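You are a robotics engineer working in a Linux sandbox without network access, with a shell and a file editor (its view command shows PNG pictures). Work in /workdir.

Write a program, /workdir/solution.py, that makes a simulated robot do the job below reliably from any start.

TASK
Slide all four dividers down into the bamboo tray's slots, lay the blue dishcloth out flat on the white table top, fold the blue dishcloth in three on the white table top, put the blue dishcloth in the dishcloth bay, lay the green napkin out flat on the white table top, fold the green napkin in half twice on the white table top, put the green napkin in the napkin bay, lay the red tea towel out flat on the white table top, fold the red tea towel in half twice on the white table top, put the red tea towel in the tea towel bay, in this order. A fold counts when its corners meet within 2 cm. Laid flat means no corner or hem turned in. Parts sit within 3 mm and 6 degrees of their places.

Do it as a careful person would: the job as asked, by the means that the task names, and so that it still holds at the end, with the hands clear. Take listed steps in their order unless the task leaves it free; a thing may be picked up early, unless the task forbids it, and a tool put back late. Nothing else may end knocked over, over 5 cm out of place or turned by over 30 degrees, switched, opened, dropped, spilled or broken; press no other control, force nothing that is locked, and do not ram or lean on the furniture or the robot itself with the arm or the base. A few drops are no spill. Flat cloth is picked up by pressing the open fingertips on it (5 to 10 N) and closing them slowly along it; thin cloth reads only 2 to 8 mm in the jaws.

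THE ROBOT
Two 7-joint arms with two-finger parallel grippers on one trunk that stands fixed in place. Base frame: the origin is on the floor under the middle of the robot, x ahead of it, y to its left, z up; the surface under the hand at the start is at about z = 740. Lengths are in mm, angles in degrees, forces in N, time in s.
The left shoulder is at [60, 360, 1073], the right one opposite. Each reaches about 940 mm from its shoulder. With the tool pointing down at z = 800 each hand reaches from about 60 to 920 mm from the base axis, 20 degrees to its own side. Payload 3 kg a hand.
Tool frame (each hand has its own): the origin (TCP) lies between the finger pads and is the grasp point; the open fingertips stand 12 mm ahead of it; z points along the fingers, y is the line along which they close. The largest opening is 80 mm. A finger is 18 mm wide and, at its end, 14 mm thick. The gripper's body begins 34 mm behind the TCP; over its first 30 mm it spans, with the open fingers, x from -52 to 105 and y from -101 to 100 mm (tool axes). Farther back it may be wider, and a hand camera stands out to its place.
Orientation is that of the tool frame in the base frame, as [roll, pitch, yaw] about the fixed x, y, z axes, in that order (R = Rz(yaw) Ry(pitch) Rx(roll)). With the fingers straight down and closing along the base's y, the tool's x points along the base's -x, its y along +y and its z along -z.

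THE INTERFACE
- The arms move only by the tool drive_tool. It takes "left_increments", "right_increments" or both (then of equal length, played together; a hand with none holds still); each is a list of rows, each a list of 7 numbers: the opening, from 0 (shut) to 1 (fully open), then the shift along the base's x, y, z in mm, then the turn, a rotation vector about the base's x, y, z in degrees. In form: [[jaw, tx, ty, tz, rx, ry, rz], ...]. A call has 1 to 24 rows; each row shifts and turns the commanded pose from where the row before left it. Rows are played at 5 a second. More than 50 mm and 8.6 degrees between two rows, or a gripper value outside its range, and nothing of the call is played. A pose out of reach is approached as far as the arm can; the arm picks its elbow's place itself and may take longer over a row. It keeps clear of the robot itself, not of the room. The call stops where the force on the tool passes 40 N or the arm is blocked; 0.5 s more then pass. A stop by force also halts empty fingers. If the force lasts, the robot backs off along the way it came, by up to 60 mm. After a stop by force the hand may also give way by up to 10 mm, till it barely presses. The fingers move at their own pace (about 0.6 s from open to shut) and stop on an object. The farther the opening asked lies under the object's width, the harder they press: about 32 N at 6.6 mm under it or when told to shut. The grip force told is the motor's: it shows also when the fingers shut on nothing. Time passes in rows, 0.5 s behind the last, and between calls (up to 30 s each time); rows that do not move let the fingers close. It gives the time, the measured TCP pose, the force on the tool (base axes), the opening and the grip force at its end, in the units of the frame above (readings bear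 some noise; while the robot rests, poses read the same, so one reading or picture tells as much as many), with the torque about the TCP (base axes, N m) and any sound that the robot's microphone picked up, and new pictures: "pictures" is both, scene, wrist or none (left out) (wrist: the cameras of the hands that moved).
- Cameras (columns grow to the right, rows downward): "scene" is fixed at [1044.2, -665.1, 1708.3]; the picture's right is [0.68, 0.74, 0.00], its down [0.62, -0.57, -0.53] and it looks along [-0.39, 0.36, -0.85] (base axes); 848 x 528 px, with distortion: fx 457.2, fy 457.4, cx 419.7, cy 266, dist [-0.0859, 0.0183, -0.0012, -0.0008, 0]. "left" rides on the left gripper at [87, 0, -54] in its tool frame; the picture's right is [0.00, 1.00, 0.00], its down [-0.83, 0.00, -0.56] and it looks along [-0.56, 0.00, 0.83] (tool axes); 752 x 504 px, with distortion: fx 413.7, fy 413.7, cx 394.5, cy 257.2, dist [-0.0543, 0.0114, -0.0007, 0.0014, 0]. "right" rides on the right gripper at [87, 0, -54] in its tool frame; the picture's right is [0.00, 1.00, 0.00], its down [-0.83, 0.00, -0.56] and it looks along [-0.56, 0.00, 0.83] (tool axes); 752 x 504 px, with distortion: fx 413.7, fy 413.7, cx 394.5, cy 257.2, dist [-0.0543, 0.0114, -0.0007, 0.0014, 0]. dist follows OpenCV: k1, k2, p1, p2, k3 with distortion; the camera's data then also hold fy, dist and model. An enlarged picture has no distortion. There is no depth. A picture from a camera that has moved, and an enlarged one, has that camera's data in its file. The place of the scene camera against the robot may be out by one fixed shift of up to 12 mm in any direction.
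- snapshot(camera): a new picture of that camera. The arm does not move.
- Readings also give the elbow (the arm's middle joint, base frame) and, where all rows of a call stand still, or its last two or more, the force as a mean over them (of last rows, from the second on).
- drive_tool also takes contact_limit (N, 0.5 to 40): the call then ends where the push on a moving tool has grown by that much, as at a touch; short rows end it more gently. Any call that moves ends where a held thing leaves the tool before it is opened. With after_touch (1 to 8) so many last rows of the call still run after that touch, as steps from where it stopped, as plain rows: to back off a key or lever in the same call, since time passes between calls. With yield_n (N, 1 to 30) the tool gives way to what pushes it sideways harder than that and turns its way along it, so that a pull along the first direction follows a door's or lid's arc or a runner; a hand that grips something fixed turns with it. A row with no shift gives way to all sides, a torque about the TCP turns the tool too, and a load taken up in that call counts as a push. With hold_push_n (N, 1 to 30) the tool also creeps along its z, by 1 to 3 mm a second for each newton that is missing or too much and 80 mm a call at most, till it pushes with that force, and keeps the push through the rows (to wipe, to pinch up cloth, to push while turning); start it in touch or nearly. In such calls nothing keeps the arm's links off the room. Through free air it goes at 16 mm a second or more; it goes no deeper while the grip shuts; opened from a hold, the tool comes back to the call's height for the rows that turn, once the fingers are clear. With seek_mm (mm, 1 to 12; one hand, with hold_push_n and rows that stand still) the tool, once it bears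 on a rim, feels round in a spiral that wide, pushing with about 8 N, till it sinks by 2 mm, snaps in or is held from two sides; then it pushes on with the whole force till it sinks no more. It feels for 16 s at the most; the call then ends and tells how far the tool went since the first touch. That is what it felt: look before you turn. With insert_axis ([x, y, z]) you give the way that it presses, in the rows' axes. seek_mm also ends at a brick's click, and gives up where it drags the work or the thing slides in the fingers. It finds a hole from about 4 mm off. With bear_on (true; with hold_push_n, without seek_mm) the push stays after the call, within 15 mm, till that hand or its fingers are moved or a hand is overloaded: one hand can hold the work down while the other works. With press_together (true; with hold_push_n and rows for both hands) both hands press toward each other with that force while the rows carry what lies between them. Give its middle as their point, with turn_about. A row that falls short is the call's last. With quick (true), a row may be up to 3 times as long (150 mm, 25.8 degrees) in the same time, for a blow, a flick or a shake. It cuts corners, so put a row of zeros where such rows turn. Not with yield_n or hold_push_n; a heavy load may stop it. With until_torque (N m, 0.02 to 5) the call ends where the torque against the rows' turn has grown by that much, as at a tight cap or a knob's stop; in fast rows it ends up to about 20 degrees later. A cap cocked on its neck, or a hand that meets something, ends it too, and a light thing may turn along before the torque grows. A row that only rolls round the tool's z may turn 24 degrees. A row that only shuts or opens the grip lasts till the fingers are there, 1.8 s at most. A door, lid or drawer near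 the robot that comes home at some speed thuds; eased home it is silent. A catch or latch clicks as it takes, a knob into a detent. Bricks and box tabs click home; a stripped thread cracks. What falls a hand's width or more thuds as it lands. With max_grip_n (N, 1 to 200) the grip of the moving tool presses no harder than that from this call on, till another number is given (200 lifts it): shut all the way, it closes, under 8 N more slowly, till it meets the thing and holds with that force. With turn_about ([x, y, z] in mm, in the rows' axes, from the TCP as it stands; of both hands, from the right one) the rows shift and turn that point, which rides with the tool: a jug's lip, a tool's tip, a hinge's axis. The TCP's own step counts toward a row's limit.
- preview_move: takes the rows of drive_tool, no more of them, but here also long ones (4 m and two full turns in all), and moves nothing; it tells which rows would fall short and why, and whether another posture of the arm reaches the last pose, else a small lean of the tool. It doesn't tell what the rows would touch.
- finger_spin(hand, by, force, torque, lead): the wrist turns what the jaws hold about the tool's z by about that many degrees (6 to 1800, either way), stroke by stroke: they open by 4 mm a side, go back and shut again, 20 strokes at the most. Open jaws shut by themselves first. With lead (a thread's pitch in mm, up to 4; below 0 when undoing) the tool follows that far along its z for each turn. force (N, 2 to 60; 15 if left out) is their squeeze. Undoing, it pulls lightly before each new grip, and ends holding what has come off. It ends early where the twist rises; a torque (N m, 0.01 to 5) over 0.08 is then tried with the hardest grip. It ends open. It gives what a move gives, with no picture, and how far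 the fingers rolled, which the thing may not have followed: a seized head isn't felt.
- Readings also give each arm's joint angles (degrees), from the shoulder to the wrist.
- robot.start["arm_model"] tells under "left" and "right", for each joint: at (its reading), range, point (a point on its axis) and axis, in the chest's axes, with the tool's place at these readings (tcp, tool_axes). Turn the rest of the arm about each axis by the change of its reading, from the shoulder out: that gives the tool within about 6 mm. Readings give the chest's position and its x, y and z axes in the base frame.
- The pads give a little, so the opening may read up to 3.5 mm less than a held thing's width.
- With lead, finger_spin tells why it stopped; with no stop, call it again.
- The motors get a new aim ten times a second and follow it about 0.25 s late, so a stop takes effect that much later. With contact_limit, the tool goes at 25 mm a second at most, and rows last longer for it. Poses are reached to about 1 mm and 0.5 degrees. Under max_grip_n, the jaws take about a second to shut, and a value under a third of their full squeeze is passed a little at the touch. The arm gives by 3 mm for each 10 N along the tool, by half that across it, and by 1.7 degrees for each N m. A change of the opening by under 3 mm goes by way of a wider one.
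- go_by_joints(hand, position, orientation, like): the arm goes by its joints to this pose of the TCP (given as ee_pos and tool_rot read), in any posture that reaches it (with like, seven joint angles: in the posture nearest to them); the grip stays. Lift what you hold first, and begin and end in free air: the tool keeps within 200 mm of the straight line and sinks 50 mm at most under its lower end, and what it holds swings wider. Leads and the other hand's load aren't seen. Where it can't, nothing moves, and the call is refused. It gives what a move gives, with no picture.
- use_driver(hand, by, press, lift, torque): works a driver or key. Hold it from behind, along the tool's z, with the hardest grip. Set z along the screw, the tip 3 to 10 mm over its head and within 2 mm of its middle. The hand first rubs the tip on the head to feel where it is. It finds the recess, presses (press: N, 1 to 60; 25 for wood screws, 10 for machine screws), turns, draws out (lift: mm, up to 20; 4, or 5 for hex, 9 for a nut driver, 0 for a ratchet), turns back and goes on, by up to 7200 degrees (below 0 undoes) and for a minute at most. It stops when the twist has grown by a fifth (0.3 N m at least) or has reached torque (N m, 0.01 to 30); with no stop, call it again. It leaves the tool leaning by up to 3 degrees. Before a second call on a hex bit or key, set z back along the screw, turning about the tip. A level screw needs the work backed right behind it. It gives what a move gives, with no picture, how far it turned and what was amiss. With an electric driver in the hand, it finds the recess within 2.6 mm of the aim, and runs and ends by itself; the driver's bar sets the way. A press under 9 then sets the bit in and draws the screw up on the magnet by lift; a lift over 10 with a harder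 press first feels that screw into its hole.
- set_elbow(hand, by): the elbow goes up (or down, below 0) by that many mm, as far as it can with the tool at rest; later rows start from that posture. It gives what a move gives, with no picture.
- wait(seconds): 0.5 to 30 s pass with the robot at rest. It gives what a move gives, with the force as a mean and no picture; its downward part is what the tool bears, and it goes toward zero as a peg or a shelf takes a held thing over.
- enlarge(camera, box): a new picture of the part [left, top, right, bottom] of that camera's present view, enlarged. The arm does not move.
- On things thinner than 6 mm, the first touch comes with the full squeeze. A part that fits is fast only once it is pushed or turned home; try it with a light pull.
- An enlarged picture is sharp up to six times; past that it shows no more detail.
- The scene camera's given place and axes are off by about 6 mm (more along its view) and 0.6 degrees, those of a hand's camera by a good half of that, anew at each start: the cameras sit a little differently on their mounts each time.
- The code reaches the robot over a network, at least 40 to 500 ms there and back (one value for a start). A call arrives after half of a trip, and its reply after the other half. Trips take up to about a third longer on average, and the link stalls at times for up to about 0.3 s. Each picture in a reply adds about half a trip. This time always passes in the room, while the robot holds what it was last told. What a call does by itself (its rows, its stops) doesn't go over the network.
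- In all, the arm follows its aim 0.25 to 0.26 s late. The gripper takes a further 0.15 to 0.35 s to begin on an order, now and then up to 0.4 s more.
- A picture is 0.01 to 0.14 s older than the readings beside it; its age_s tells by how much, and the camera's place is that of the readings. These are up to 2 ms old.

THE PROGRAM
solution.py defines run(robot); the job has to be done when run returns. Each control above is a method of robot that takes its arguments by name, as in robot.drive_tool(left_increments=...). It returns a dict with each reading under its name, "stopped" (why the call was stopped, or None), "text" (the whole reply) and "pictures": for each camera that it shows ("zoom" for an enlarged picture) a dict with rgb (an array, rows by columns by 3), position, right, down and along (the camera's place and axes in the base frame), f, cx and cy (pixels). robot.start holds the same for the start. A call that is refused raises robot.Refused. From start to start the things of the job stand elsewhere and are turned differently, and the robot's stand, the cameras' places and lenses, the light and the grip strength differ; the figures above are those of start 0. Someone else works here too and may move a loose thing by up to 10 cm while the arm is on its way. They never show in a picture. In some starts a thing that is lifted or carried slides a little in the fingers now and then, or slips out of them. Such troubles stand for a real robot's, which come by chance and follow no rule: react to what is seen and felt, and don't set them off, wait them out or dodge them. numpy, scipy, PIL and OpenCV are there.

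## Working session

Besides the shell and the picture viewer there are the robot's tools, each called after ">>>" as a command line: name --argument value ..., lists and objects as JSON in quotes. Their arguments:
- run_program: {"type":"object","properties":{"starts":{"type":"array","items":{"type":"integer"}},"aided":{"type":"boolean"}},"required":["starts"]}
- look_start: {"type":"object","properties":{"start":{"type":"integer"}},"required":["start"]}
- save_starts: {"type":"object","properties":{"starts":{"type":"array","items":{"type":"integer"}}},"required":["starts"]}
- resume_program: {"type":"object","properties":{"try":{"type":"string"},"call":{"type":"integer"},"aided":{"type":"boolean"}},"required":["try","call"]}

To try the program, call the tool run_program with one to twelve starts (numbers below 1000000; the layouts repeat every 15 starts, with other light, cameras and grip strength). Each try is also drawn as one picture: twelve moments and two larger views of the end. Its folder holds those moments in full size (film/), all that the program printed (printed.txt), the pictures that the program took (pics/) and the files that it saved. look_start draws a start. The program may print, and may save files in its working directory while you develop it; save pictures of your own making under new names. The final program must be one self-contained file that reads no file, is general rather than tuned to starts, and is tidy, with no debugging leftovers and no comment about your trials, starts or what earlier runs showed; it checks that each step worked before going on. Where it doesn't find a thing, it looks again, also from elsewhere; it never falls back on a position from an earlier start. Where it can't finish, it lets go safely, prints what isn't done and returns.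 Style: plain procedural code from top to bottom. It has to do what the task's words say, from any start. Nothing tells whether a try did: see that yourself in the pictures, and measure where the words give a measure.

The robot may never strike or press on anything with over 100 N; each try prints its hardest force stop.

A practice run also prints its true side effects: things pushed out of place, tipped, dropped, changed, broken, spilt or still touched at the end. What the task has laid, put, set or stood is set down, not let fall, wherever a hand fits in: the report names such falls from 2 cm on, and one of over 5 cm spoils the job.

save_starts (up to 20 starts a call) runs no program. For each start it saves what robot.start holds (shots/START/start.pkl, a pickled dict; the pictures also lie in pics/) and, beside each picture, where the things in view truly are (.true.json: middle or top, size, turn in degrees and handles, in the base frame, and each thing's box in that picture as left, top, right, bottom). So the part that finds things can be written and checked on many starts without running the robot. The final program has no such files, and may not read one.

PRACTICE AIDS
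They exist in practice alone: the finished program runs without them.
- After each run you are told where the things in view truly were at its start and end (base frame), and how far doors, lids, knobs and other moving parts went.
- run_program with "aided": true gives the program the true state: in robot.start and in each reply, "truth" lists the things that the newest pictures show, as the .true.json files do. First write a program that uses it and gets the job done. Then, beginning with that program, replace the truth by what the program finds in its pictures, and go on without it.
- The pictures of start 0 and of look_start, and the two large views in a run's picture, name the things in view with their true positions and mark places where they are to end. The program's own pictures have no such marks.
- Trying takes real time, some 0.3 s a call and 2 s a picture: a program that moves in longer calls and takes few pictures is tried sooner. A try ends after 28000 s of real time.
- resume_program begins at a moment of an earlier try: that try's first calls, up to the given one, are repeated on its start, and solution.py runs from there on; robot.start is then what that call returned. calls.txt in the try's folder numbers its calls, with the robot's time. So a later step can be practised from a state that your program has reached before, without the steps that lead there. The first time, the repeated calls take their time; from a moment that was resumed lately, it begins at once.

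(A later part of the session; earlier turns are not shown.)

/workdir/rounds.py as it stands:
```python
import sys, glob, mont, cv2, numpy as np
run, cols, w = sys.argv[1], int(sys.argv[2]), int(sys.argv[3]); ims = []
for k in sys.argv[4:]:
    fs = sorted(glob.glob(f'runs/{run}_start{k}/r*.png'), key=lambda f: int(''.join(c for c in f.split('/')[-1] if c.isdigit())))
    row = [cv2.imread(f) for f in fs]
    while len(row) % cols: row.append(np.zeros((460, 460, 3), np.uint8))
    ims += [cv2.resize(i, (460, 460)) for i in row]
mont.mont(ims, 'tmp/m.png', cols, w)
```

>>> run_program --starts '[57,58,59,60,61,62,63,64,65,66,67,68]' --aided true

```text
start 57: the program ran to its end; ended at 255 s after 90 calls; force stops 1, the hardest at 40 N; side effects: none; picture: runs/011_start57/film.png
truly, at the start (base frame, mm): tray divider middle [561.0, -186.0, 760.0], turned -83.0 degrees; tray divider middle [617.0, -148.0, 760.0], turned -91.0 degrees; tray divider middle [664.0, -155.0, 760.0], turned -95.0 degrees; tray divider middle [851.0, -221.0, 760.0], turned -108.0 degrees; blue dishcloth middle [554.0, 93.0, 755.0]; white table top top [820.0, -200.0, 740.0], turned -90.0 degrees; dishcloth bay top [575.0, -555.0, 745.0], turned -90.0 degrees; green napkin middle [811.0, 87.0, 756.0]; napkin bay top [725.0, -555.0, 745.0], turned -90.0 degrees; red tea towel middle [661.0, 354.0, 760.0]; tea towel bay top [902.0, -555.0, 745.0], turned -90.0 degrees; bamboo drawer tray middle [752.0, -555.0, 763.0], turned -90.0 degrees
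truly, at the end (base frame, mm): tray divider middle [559.0, -786.0, 746.0], turned 179.0 degrees; tray divider middle [567.0, -744.0, 746.0], turned 179.0 degrees; tray divider middle [577.0, -753.0, 772.0], turned 179.0 degrees; tray divider middle [537.0, -827.0, 752.0], turned 178.0 degrees; blue dishcloth middle [615.0, -13.0, 757.0]; white table top top [820.0, -200.0, 740.0], turned -90.0 degrees; dishcloth bay top [576.0, -555.0, 745.0], turned -90.0 degrees; green napkin middle [904.0, 343.0, 759.0]; napkin bay top [726.0, -555.0, 745.0], turned -90.0 degrees; red tea towel middle [661.0, 354.0, 760.0]; tea towel bay top [902.0, -555.0, 745.0], turned -90.0 degrees

start 58: the program ran to its end; ended at 225 s after 74 calls; force stops 8, the hardest at 40 N; side effects: wl divider2 on the floor; picture: runs/011_start58/film.png
truly, at the start (base frame, mm): tray divider middle [510.0, -120.0, 760.0], turned -90.0 degrees; tray divider middle [598.0, -109.0, 760.0], turned 68.0 degrees; tray divider middle [475.0, -126.0, 760.0], turned -92.0 degrees; tray divider middle [700.0, -131.0, 760.0], turned -91.0 degrees; blue dishcloth middle [585.0, 197.0, 755.0]; white table top top [820.0, -100.0, 740.0], turned -90.0 degrees; dishcloth bay top [575.0, -455.0, 745.0], turned -90.0 degrees; green napkin middle [835.0, 185.0, 758.0]; napkin bay top [725.0, -455.0, 745.0], turned -90.0 degrees; red tea towel middle [695.0, 436.0, 759.0]; tea towel bay top [902.0, -455.0, 745.0], turned -90.0 degrees; bamboo drawer tray middle [752.0, -455.0, 763.0], turned -90.0 degrees
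truly, at the end (base frame, mm): tray divider middle [497.0, -130.0, 746.0], turned -94.0 degrees; tray divider middle [568.0, -683.0, 746.0], turned 1.0 degrees; tray divider middle [319.0, -120.0, 6.0], turned -64.0 degrees; tray divider middle [583.0, -639.0, 746.0], turned 180.0 degrees; blue dishcloth middle [813.0, -508.0, 769.0]; white table top top [820.0, -100.0, 740.0], turned -90.0 degrees; dishcloth bay top [576.0, -455.0, 745.0], turned -90.0 degrees; green napkin middle [588.0, -19.0, 745.0]; napkin bay top [726.0, -455.0, 745.0], turned -90.0 degrees; red tea towel middle [695.0, 436.0, 759.0]; tea towel bay top [902.0, -455.0, 745.0], turned -90.0 degrees

start 59: the program ran to its end; ended at 265 s after 75 calls; force stops 3, the hardest at 61 N; side effects: none; picture: runs/011_start59/film.png
truly, at the start (base frame, mm): tray divider middle [502.0, -123.0, 760.0], turned -88.0 degrees; tray divider middle [639.0, -80.0, 760.0], turned -67.0 degrees; tray divider middle [867.0, -73.0, 760.0], turned -89.0 degrees; tray divider middle [770.0, -101.0, 760.0], turned -83.0 degrees; blue dishcloth middle [570.0, 202.0, 756.0]; white table top top [820.0, -100.0, 740.0], turned -90.0 degrees; dishcloth bay top [575.0, -455.0, 745.0], turned -90.0 degrees; green napkin middle [816.0, 187.0, 756.0]; napkin bay top [725.0, -455.0, 745.0], turned -90.0 degrees; red tea towel middle [675.0, 426.0, 759.0]; tea towel bay top [902.0, -455.0, 745.0], turned -90.0 degrees; bamboo drawer tray middle [752.0, -455.0, 763.0], turned -90.0 degrees
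truly, at the end (base frame, mm): tray divider middle [559.0, -679.0, 746.0], turned 180.0 degrees; tray divider middle [572.0, -633.0, 760.0], turned -179.0 degrees; tray divider middle [862.0, -74.0, 746.0], turned -88.0 degrees; tray divider middle [590.0, -636.0, 787.0], turned 178.0 degrees; blue dishcloth middle [809.0, -503.0, 761.0]; white table top top [820.0, -100.0, 740.0], turned -90.0 degrees; dishcloth bay top [575.0, -455.0, 745.0], turned -90.0 degrees; green napkin middle [798.0, -515.0, 789.0]; napkin bay top [725.0, -455.0, 745.0], turned -90.0 degrees; red tea towel middle [584.0, 57.0, 742.0]; tea towel bay top [902.0, -455.0, 745.0], turned -90.0 degrees; bamboo drawer tray middle [752.0, -455.0, 763.0], turned -90.0 degrees

start 60: the program ran to its end; ended at 201 s after 70 calls; force stops 0; side effects: none; picture: runs/011_start60/film.png
truly, at the start (base frame, mm): tray divider middle [514.0, -163.0, 760.0], turned -85.0 degrees; tray divider middle [582.0, -229.0, 760.0], turned -83.0 degrees; tray divider middle [654.0, -225.0, 760.0], turned -91.0 degrees; tray divider middle [829.0, -235.0, 760.0], turned 128.0 degrees; blue dishcloth middle [560.0, 104.0, 755.0]; white table top top [820.0, -200.0, 740.0], turned -90.0 degrees; dishcloth bay top [575.0, -555.0, 745.0], turned -90.0 degrees; green napkin middle [815.0, 99.0, 756.0]; napkin bay top [725.0, -555.0, 745.0], turned -90.0 degrees; red tea towel middle [696.0, 326.0, 766.0]; tea towel bay top [902.0, -555.0, 745.0], turned -90.0 degrees
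truly, at the end (base frame, mm): tray divider middle [562.0, -763.0, 760.0], turned -179.0 degrees; tray divider middle [526.0, -225.0, 746.0], turned -77.0 degrees; tray divider middle [567.0, -732.0, 760.0], turned -176.0 degrees; tray divider middle [566.0, -755.0, 787.0], turned 0.0 degrees; blue dishcloth middle [628.0, -55.0, 748.0]; white table top top [820.0, -200.0, 740.0], turned -90.0 degrees; dishcloth bay top [576.0, -555.0, 745.0], turned -90.0 degrees; green napkin middle [901.0, 340.0, 756.0]; napkin bay top [726.0, -555.0, 745.0], turned -90.0 degrees; red tea towel middle [696.0, 326.0, 766.0]; tea towel bay top [902.0, -555.0, 745.0], turned -90.0 degrees

start 61: the program ran to its end; ended at 223 s after 64 calls; force stops 0; side effects: none; picture: runs/011_start61/film.png
truly, at the start (base frame, mm): tray divider middle [525.0, -196.0, 760.0], turned 85.0 degrees; tray divider middle [595.0, -228.0, 760.0], turned -86.0 degrees; tray divider middle [659.0, -128.0, 760.0], turned -90.0 degrees; tray divider middle [874.0, -220.0, 760.0], turned 86.0 degrees; blue dishcloth middle [569.0, 85.0, 755.0]; white table top top [820.0, -200.0, 740.0], turned -90.0 degrees; dishcloth bay top [575.0, -555.0, 745.0], turned -90.0 degrees; green napkin middle [833.0, 88.0, 758.0]; napkin bay top [725.0, -555.0, 745.0], turned -90.0 degrees; red tea towel middle [669.0, 342.0, 758.0]; tea towel bay top [902.0, -555.0, 745.0], turned -90.0 degrees
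truly, at the end (base frame, mm): tray divider middle [552.0, -778.0, 760.0], turned -1.0 degrees; tray divider middle [570.0, -759.0, 760.0], turned 179.0 degrees; tray divider middle [574.0, -761.0, 801.0], turned 176.0 degrees; tray divider middle [598.0, -730.0, 761.0], turned -3.0 degrees; blue dishcloth middle [795.0, -604.0, 765.0]; white table top top [820.0, -200.0, 740.0], turned -90.0 degrees; dishcloth bay top [576.0, -555.0, 745.0], turned -90.0 degrees; green napkin middle [661.0, -20.0, 748.0]; napkin bay top [726.0, -555.0, 745.0], turned -90.0 degrees; red tea towel middle [669.0, 341.0, 757.0]; tea towel bay top [902.0, -555.0, 745.0], turned -90.0 degrees

start 62: the program ran to its end; ended at 175 s after 62 calls; force stops 0; side effects: none; picture: runs/011_start62/film.png
truly, at the start (base frame, mm): tray divider middle [552.0, -233.0, 760.0], turned -100.0 degrees; tray divider middle [643.0, -226.0, 760.0], turned -91.0 degrees; tray divider middle [706.0, -232.0, 760.0], turned -77.0 degrees; tray divider middle [844.0, -189.0, 760.0], turned 68.0 degrees; blue dishcloth middle [557.0, 93.0, 754.0]; white table top top [820.0, -200.0, 740.0], turned -90.0 degrees; dishcloth bay top [575.0, -555.0, 745.0], turned -90.0 degrees; green napkin middle [814.0, 87.0, 755.0]; napkin bay top [725.0, -555.0, 745.0], turned -90.0 degrees; red tea towel middle [684.0, 306.0, 759.0]; tea towel bay top [902.0, -555.0, 745.0], turned -90.0 degrees
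truly, at the end (base frame, mm): tray divider middle [560.0, -756.0, 760.0], turned 180.0 degrees; tray divider middle [572.0, -800.0, 746.0], turned -179.0 degrees; tray divider middle [578.0, -756.0, 801.0], turned 180.0 degrees; tray divider middle [586.0, -758.0, 842.0], turned 0.0 degrees; blue dishcloth middle [802.0, -599.0, 761.0]; white table top top [820.0, -200.0, 740.0], turned -90.0 degrees; dishcloth bay top [575.0, -555.0, 745.0], turned -90.0 degrees; green napkin middle [802.0, -612.0, 788.0]; napkin bay top [725.0, -555.0, 745.0], turned -90.0 degrees; red tea towel middle [690.0, 294.0, 754.0]; tea towel bay top [902.0, -555.0, 745.0], turned -90.0 degrees

start 63: the program ran to its end; ended at 139 s after 44 calls; force stops 0; side effects: wl cloth on the floor; picture: runs/011_start63/film.png
truly, at the start (base frame, mm): tray divider middle [541.0, -120.0, 760.0], turned -78.0 degrees; tray divider middle [614.0, -92.0, 760.0], turned -92.0 degrees; tray divider middle [669.0, -19.0, 760.0], turned 87.0 degrees; tray divider middle [838.0, -93.0, 760.0], turned -64.0 degrees; blue dishcloth middle [570.0, 202.0, 756.0]; white table top top [820.0, -100.0, 740.0], turned -90.0 degrees; dishcloth bay top [575.0, -455.0, 745.0], turned -90.0 degrees; green napkin middle [791.0, 194.0, 757.0]; napkin bay top [725.0, -455.0, 745.0], turned -90.0 degrees; red tea towel middle [697.0, 456.0, 760.0]; tea towel bay top [902.0, -455.0, 745.0], turned -90.0 degrees
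truly, at the end (base frame, mm): tray divider middle [555.0, -637.0, 746.0], turned -179.0 degrees; tray divider middle [571.0, -712.0, 746.0], turned -170.0 degrees; tray divider middle [568.0, -670.0, 754.0], turned 9.0 degrees; tray divider middle [588.0, -688.0, 763.0], turned 180.0 degrees; blue dishcloth middle [435.0, 237.0, 10.0]; white table top top [820.0, -100.0, 740.0], turned -90.0 degrees; dishcloth bay top [576.0, -454.0, 745.0], turned -90.0 degrees; green napkin middle [911.0, 424.0, 761.0]; napkin bay top [726.0, -454.0, 745.0], turned -90.0 degrees; red tea towel middle [697.0, 456.0, 760.0]; tea towel bay top [902.0, -455.0, 745.0], turned -90.0 degrees

start 64: the program ran to its end; ended at 208 s after 60 calls; force stops 0; side effects: none; picture: runs/011_start64/film.png
truly, at the start (base frame, mm): tray divider middle [543.0, -125.0, 760.0], turned 101.0 degrees; tray divider middle [653.0, -8.0, 760.0], turned -85.0 degrees; tray divider middle [880.0, -132.0, 760.0], turned 75.0 degrees; tray divider middle [764.0, -117.0, 760.0], turned -99.0 degrees; blue dishcloth middle [558.0, 220.0, 754.0]; white table top top [820.0, -100.0, 740.0], turned -90.0 degrees; dishcloth bay top [575.0, -455.0, 745.0], turned -90.0 degrees; green napkin middle [827.0, 188.0, 755.0]; napkin bay top [725.0, -455.0, 745.0], turned -90.0 degrees; red tea towel middle [676.0, 466.0, 760.0]; tea towel bay top [902.0, -455.0, 745.0], turned -90.0 degrees; bamboo drawer tray middle [752.0, -455.0, 763.0], turned -90.0 degrees
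truly, at the end (base frame, mm): tray divider middle [572.0, -636.0, 746.0], turned 178.0 degrees; tray divider middle [569.0, -673.0, 764.0], turned -2.0 degrees; tray divider middle [575.0, -704.0, 758.0], turned 179.0 degrees; blue dishcloth middle [812.0, -494.0, 767.0]; white table top top [820.0, -100.0, 740.0], turned -90.0 degrees; dishcloth bay top [575.0, -454.0, 745.0], turned -90.0 degrees; green napkin middle [642.0, -55.0, 746.0]; napkin bay top [725.0, -455.0, 745.0], turned -90.0 degrees; red tea towel middle [676.0, 466.0, 760.0]; tea towel bay top [902.0, -455.0, 745.0], turned -90.0 degrees

start 65: the program ran to its end; ended at 207 s after 69 calls; force stops 0; side effects: none; picture: runs/011_start65/film.png
truly, at the start (base frame, mm): tray divider middle [511.0, -106.0, 760.0], turned -91.0 degrees; tray divider middle [818.0, -99.0, 760.0], turned 80.0 degrees; tray divider middle [674.0, -126.0, 760.0], turned -80.0 degrees; tray divider middle [758.0, -97.0, 760.0], turned -88.0 degrees; blue dishcloth middle [561.0, 207.0, 754.0]; white table top top [820.0, -100.0, 740.0], turned -90.0 degrees; dishcloth bay top [575.0, -455.0, 745.0], turned -90.0 degrees; green napkin middle [839.0, 221.0, 756.0]; napkin bay top [725.0, -455.0, 745.0], turned -90.0 degrees; red tea towel middle [704.0, 440.0, 760.0]; tea towel bay top [902.0, -455.0, 745.0], turned -90.0 degrees; bamboo drawer tray middle [752.0, -455.0, 763.0], turned -90.0 degrees
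truly, at the end (base frame, mm): tray divider middle [561.0, -647.0, 760.0], turned -179.0 degrees; tray divider middle [575.0, -673.0, 758.0], turned 1.0 degrees; tray divider middle [581.0, -678.0, 746.0], turned -178.0 degrees; tray divider middle [604.0, -728.0, 746.0], turned -178.0 degrees; blue dishcloth middle [795.0, -505.0, 760.0]; white table top top [820.0, -100.0, 740.0], turned -90.0 degrees; dishcloth bay top [575.0, -455.0, 745.0], turned -90.0 degrees; green napkin middle [798.0, -502.0, 789.0]; napkin bay top [725.0, -455.0, 745.0], turned -90.0 degrees; red tea towel middle [655.0, 179.0, 754.0]; tea towel bay top [902.0, -455.0, 745.0], turned -90.0 degrees

start 66: the program ran to its end; ended at 197 s after 64 calls; force stops 0; side effects: none; picture: runs/011_start66/film.png
truly, at the start (base frame, mm): tray divider middle [546.0, -111.0, 760.0], turned -90.0 degrees; tray divider middle [592.0, -90.0, 760.0], turned -86.0 degrees; tray divider middle [672.0, -117.0, 760.0], turned 106.0 degrees; tray divider middle [787.0, -122.0, 760.0], turned 94.0 degrees; blue dishcloth middle [570.0, 202.0, 756.0]; white table top top [820.0, -100.0, 740.0], turned -90.0 degrees; dishcloth bay top [575.0, -455.0, 745.0], turned -90.0 degrees; green napkin middle [791.0, 194.0, 757.0]; napkin bay top [725.0, -455.0, 745.0], turned -90.0 degrees; red tea towel middle [682.0, 435.0, 761.0]; tea towel bay top [902.0, -455.0, 745.0], turned -90.0 degrees; bamboo drawer tray middle [752.0, -455.0, 763.0], turned -90.0 degrees
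truly, at the end (base frame, mm): tray divider middle [567.0, -643.0, 746.0], turned 179.0 degrees; tray divider middle [567.0, -642.0, 758.0], turned -179.0 degrees; tray divider middle [587.0, -653.0, 784.0], turned 1.0 degrees; tray divider middle [591.0, -654.0, 825.0], turned -1.0 degrees; blue dishcloth middle [621.0, -38.0, 748.0]; white table top top [820.0, -100.0, 740.0], turned -90.0 degrees; dishcloth bay top [576.0, -455.0, 745.0], turned -90.0 degrees; green napkin middle [914.0, 431.0, 756.0]; napkin bay top [726.0, -455.0, 745.0], turned -90.0 degrees; red tea towel middle [682.0, 435.0, 761.0]; tea towel bay top [902.0, -455.0, 745.0], turned -90.0 degrees

start 67: the program ran to its end; ended at 192 s after 62 calls; force stops 0; side effects: none; picture: runs/011_start67/film.png
truly, at the start (base frame, mm): tray divider middle [542.0, -163.0, 760.0], turned -100.0 degrees; tray divider middle [637.0, -81.0, 760.0], turned -93.0 degrees; tray divider middle [835.0, -141.0, 760.0], turned -89.0 degrees; tray divider middle [715.0, -115.0, 760.0], turned -91.0 degrees; blue dishcloth middle [554.0, 134.0, 755.0]; white table top top [820.0, -150.0, 740.0], turned -90.0 degrees; dishcloth bay top [575.0, -505.0, 745.0], turned -90.0 degrees; green napkin middle [803.0, 166.0, 759.0]; napkin bay top [725.0, -505.0, 745.0], turned -90.0 degrees; red tea towel middle [648.0, 387.0, 761.0]; tea towel bay top [902.0, -505.0, 745.0], turned -90.0 degrees
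truly, at the end (base frame, mm): tray divider middle [569.0, -691.0, 746.0], turned 179.0 degrees; tray divider middle [577.0, -698.0, 772.0], turned 178.0 degrees; tray divider middle [574.0, -729.0, 758.0], turned 179.0 degrees; blue dishcloth middle [810.0, -552.0, 769.0]; white table top top [820.0, -150.0, 740.0], turned -90.0 degrees; dishcloth bay top [576.0, -505.0, 745.0], turned -90.0 degrees; green napkin middle [660.0, -23.0, 749.0]; napkin bay top [726.0, -505.0, 745.0], turned -90.0 degrees; red tea towel middle [648.0, 387.0, 760.0]; tea towel bay top [902.0, -505.0, 745.0], turned -90.0 degrees

start 68: the program ran to its end; ended at 209 s after 62 calls; force stops 0; side effects: none; picture: runs/011_start68/film.png
truly, at the start (base frame, mm): tray divider middle [537.0, -195.0, 760.0], turned -102.0 degrees; tray divider middle [627.0, -202.0, 760.0], turned -96.0 degrees; tray divider middle [675.0, -210.0, 760.0], turned -90.0 degrees; tray divider middle [869.0, -225.0, 760.0], turned -109.0 degrees; blue dishcloth middle [570.0, 102.0, 756.0]; white table top top [820.0, -200.0, 740.0], turned -90.0 degrees; dishcloth bay top [575.0, -555.0, 745.0], turned -90.0 degrees; green napkin middle [791.0, 94.0, 757.0]; napkin bay top [725.0, -555.0, 745.0], turned -90.0 degrees; red tea towel middle [736.0, 334.0, 761.0]; tea towel bay top [902.0, -555.0, 745.0], turned -90.0 degrees; bamboo drawer tray middle [752.0, -555.0, 763.0], turned -90.0 degrees
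truly, at the end (base frame, mm): tray divider middle [556.0, -802.0, 746.0], turned -180.0 degrees; tray divider middle [564.0, -774.0, 754.0], turned -180.0 degrees; tray divider middle [551.0, -734.0, 751.0], turned 180.0 degrees; tray divider middle [583.0, -773.0, 767.0], turned 180.0 degrees; blue dishcloth middle [816.0, -590.0, 761.0]; white table top top [820.0, -200.0, 740.0], turned -90.0 degrees; dishcloth bay top [576.0, -555.0, 745.0], turned -90.0 degrees; green napkin middle [803.0, -611.0, 791.0]; napkin bay top [726.0, -555.0, 745.0], turned -90.0 degrees; red tea towel middle [738.0, 332.0, 753.0]; tea towel bay top [902.0, -555.0, 745.0], turned -90.0 degrees
```

```bash
cd /workdir; for k in 57 60 63 66 58 61 64 67 59 62 65 68; do echo == $k; sed 's/np.float64//g' runs/011_start$k/notes.txt | grep -v "round\|turns\|None$" | cut -c1-200 | tail -n +3; done; python3 rounds.py 011 7 280 57 60 63 66 58 61 64 67
```

```text
== 57
[25] probe 90 0 0 0 296.0 every row is in reach
[26] probe 90 15 0 0 301.0 every row is in reach
[27] probe 90 0 90 0 304.0 every row is in reach
[28] probe 90 0 45 -45 300.0 every row is in reach
[29] probe 90 0 90 90 300.0 every row is in reach
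[30] probe 10 0 0 0 299.0 every row is in reach
[31] probe 170 0 0 0 209.0 left hand would fall short: row 11, 12, 13, 14, 15, 16, 17, 18, 19, 20, 21, 22 (row 11: the arm is stretched; short by 6.0 mm and 0.0 degrees; no clear posture reaches the l
[32] probe 45 0 0 0 299.0 every row is in reach
[34] blue dishcloth gap 28 plain 1 drop 2 94.1
[39] pinch [756.7   6.1] [756.6   7.2   0. ] 4.3
[46] pinch [760.5   5.4 755.9   6.3] [761.7   9.4   6.4 755.8   7.    2.6] 4.7
[48] stretched 159.2975654110553 300.70000000000005 [(6.1, -2.8), (2.5, 2.6)] stopped in row 17 (left hand): the force on the tool changed
[55] pinch [757.9   7.8 758.4   7.7] [758.2   7.9   3.6 760.3  10.    7.3] 8.5
[57] stretched 174.2539260378974 197.3 [(3.1, -1.3), (4.7, 1.4)] stopped in row 4 (right hand): the force on the tool changed
[64] pinch [755.7   6.7 755.9   7.3] [756.9   1.8   6.  757.    2.2   9.7] 3.3
[67] fold1 200.8 area 50001 [258.6  253.45 155.33 254.05] [15.35 21.98] [ 473.74 -113.32  729.61 -150.78  743.83  102.27  588.89  113.13]
[71] pinch [755.7   7.4 755.9   6.8] [756.    6.2   0.1 756.    8.3   4.9] 13.7
[73] fold2 231.8 area 53088 [250.95 251.14 180.28 252.46] [ 9.35 12.87] [ 483.69 -118.3   732.55 -150.6   746.49  100.14  567.29  119.91]
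[77] pinch [756.    7.2] [756.    7.2   4.3] 5.3
[78] carried 4.1
[82] moved 255.3 area 17700 [219.96  33.39 147.39 216.98] [33.07 51.21] [ 656.74 -159.86  667.99   59.81  646.6    85.46  520.56    9.07]
== 60
[28] blue dishcloth gap 20 plain 0 drop 2 77.2
[33] pinch [755.8   7. ] [756.1   8.1   0. ] 2.7
[40] pinch [760.1   6.1 755.8   6.9] [759.7   7.4   0.  756.    6.8   0. ] 6.6
[47] pinch [760.    6.1 755.7   6.5] [759.8   6.2   0.  755.8   7.2   0.2] 2.3
[54] pinch [757.9   5.6] [758.1   2.1   5.9] 1.3
[62] pinch [757.5   6.  757.7   5.8] [757.3   7.4   0.  758.    6.3   0. ] 2.2
[68] pinch [758.1   6.9 756.5   8.2] [758.2   6.1   0.2 756.7   6.2   0. ] 6.7
== 63
[21] blue dishcloth gap 28 plain 0 drop 8 69.5
[26] pinch [758.    6.9] [756.3   6.6   0. ] 2.3
[33] pinch [761.    5.8 755.8   7.5] [762.6   5.6   7.3 756.1   7.2   1.6] 6.7
[42] pinch [755.7   6.3 755.9   8.2] [756.    7.1   3.5 756.1   7.2   0.3] 6.5
== 66
[21] blue dishcloth gap 20 plain 1 drop 8 66.1
[26] pinch [756.3   7. ] [756.1   4.6   0.1] 8.1
[33] pinch [760.    5.5 755.9   7.7] [760.9   3.2   3.8 756.8   3.5   3.9] 3.1
[42] pinch [757.9   6.6] [757.3   5.3   3.8] 3.9
[50] pinch [779.8   0.7 767.7  -0.2] [779.4   0.6   0.  767.2   0.4   0.1] 4.3
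[56] pinch [755.3   6.3 757.3   5.7] [755.6   5.1   0.  757.4   8.2   0. ] 4.7
[62] pinch [755.7   7.1 755.8   5.7] [755.9   5.4   0.1 756.1   6.    0.2] 5.2
== 58
[30] green napkin gap 28 plain 1 drop 2 87.8
[35] pinch [753.6   6.7] [753.6   8.2   1.6] 4.3
[43] pinch [753.7   6.3 754.7   5.9] [753.9  -0.1   6.1 756.4   1.3   6.8] 3.1
[45] stretched 217.35030919699665 257.5 [(1.3, -2.1), (1.7, 2.5)] stopped in row 6 (right hand): the force on the tool changed
[52] pinch [753.5   8.7 753.5   7.2] [754.    8.3   1.3 753.6   6.9   0. ] 5.1
[58] pinch [753.6   5.3 753.5   6.8] [753.5   5.5   1.2 753.6   6.5   0. ] 5.0
[64] pinch [754.    7.8 764.2   7.7] [753.7   6.1   0.  764.1   7.3   2.1] 6.6
[70] pinch [753.6   8.2 753.7   7.6] [754.    1.   13.2 753.9   1.   13.8] 2.3
== 61
[21] green napkin gap 20 plain 0 drop 2 74.0
[26] pinch [753.5   6.7] [753.4   7.    1.6] 2.8
[34] pinch [753.4   7.1] [753.5   6.9   1.5] 2.6
[42] pinch [753.9   4.8 753.7   8.4] [754.    6.6   0.  753.8   8.5   2.8] 2.9
[48] pinch [753.8   6.9 754.2   6.6] [753.9   6.1   0.  754.1   5.7   0. ] 7.3
[54] pinch [753.5   6.9] [753.5   6.    1.4] 2.8
[62] pinch [753.7   7.6] [753.7   5.8   0.2] 2.8
== 64
[21] green napkin gap 28 plain 0 drop 8 70.0
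[26] pinch [756.7   5.7] [756.2   6.3   2. ] 6.8
[34] pinch [753.9   7.5 753.9   7.9] [753.9   7.8   0.1 754.1   7.7   1.9] 6.6
[40] pinch [753.7   8.2 754.2   7.2] [753.8   8.    0.2 754.5   7.4   2.2] 6.7
[46] pinch [753.6   6.8 754.4   8. ] [753.8   8.1   0.1 754.4   6.7   1.8] 6.6
[52] pinch [754.    6.  754.3   7.6] [754.    5.7   0.  754.4   7.7   2.1] 7.2
[58] pinch [753.8   7.6 754.1   6.9] [753.8   7.    0.  754.2   6.    2.2] 7.3
== 67
[21] green napkin gap 20 plain 1 drop 8 68.7
[26] pinch [753.4   7.1] [753.6   6.5   1.4] 3.5
[34] pinch [753.5   5.9 754.    8. ] [753.6   7.1   0.3 754.    5.5   0. ] 5.3
[40] pinch [753.5   5.9 754.    6.8] [753.7   6.9   0.  754.1   7.4   0.2] 4.4
[46] pinch [753.7   6.6 754.4   8.4] [753.7   7.3   0.3 754.1   6.1   0. ] 3.7
[52] pinch [753.7   6.4 754.1   8.6] [754.    1.2   3.9 754.4   1.2   4.6] 2.2
[60] pinch [753.9   7.8 754.1   6.6] [754.1   8.1   0.3 754.1   6.    0. ] 4.7
== 59
[30] red tea towel gap 28 plain 1 drop 2 96.0
[35] pinch [757.3   6. ] [756.5   6.8   2. ] 9.2
[43] pinch [754.8   7.6 754.6   8.7] [755.4   2.5   3.  755.8   2.8   4.3] 8.0
[45] stretched 179.98543185883582 218.5 [(1.8, -1.8), (2.8, 1.3)] stopped in row 6 (left hand): the force on the tool changed 
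[52] pinch [754.    5.4 754.    5.4] [753.9   5.2   0.  754.1   7.4   8.5] 9.7
[58] pinch [753.9   7.6 755.    8.2] [754.1   7.1   0.  754.9   9.1   0. ] 9.2
[64] pinch [755.7   6.  753.9   8.6] [755.7   7.5   2.  754.    7.3   2.4] 9.5
[66] stretched 301.0063561431364 366.4 [(1.9, -2.7), (2.4, 2.2)] stopped in row 9 (left hand): the force on the tool changed 
[73] pinch [754.1   7.2 754.7   8. ] [754.    5.5   1.8 755.    8.1   0. ] 18.8
== 62
[25] red tea towel gap 20 plain 0 drop 2 86.5
[30] pinch [755.8   8. ] [755.9   5.1   0. ] 2.6
[36] pinch [754.6   7.5] [754.6   6.9   0. ] 7.0
[42] pinch [755.1   7.1] [755.4   5.6   0. ] 1.7
[48] pinch [758.5   5.5] [758.5   6.8   0.1] 2.2
[54] pinch [755.6   6.4] [755.7   7.3   0. ] 1.4
[60] pinch [755.1   7.7] [755.2   6.1   0. ] 2.0
== 65
[25] red tea towel gap 28 plain 0 drop 8 86.0
[30] pinch [755.1   6.8] [755.2   8.3   6.4] 2.5
[38] pinch [755.5   6.8 755.2   8.6] [755.5   7.9   0.  755.2   8.5   1.3] 6.4
[44] pinch [753.9   6.3 755.    5.8] [753.9   7.8   1.6 754.7   8.7   9.5] 1.7
[46] stretched 337.91049852694795 379.0 [(1.6, -2.4), (2.7, 3.2)] stopped in row 7 (left hand): the force on the tool changed 
[53] pinch [753.9   8.1 754.1   6.6] [754.4   7.2   2.1 754.    8.4   0.8] 6.4
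[59] pinch [755.4   6.7 754.    8.7] [756.2   7.4   9.  754.1   6.2   0.1] 2.2
[65] pinch [754.    7.9 754.    9.6] [754.1   6.    2.9 754.1   5.7   1.4] 6.4
== 68
[25] red tea towel gap 20 plain 1 drop 8 96.4
[30] pinch [757.1   6.6] [756.5   6.4   0.1] 4.2
[36] pinch [755.3   6.4] [755.1   5.5   0.1] 2.8
[42] pinch [754.9   6.8] [754.5   7.8   0. ] 3.7
[48] pinch [754.4   7. ] [754.3   7.8   0. ] 4.0
[54] pinch [757.1   5.9] [756.7   6.4   0. ] 4.1
[60] pinch [754.5   9.1] [754.5   7.5   0.1] 4.2
```

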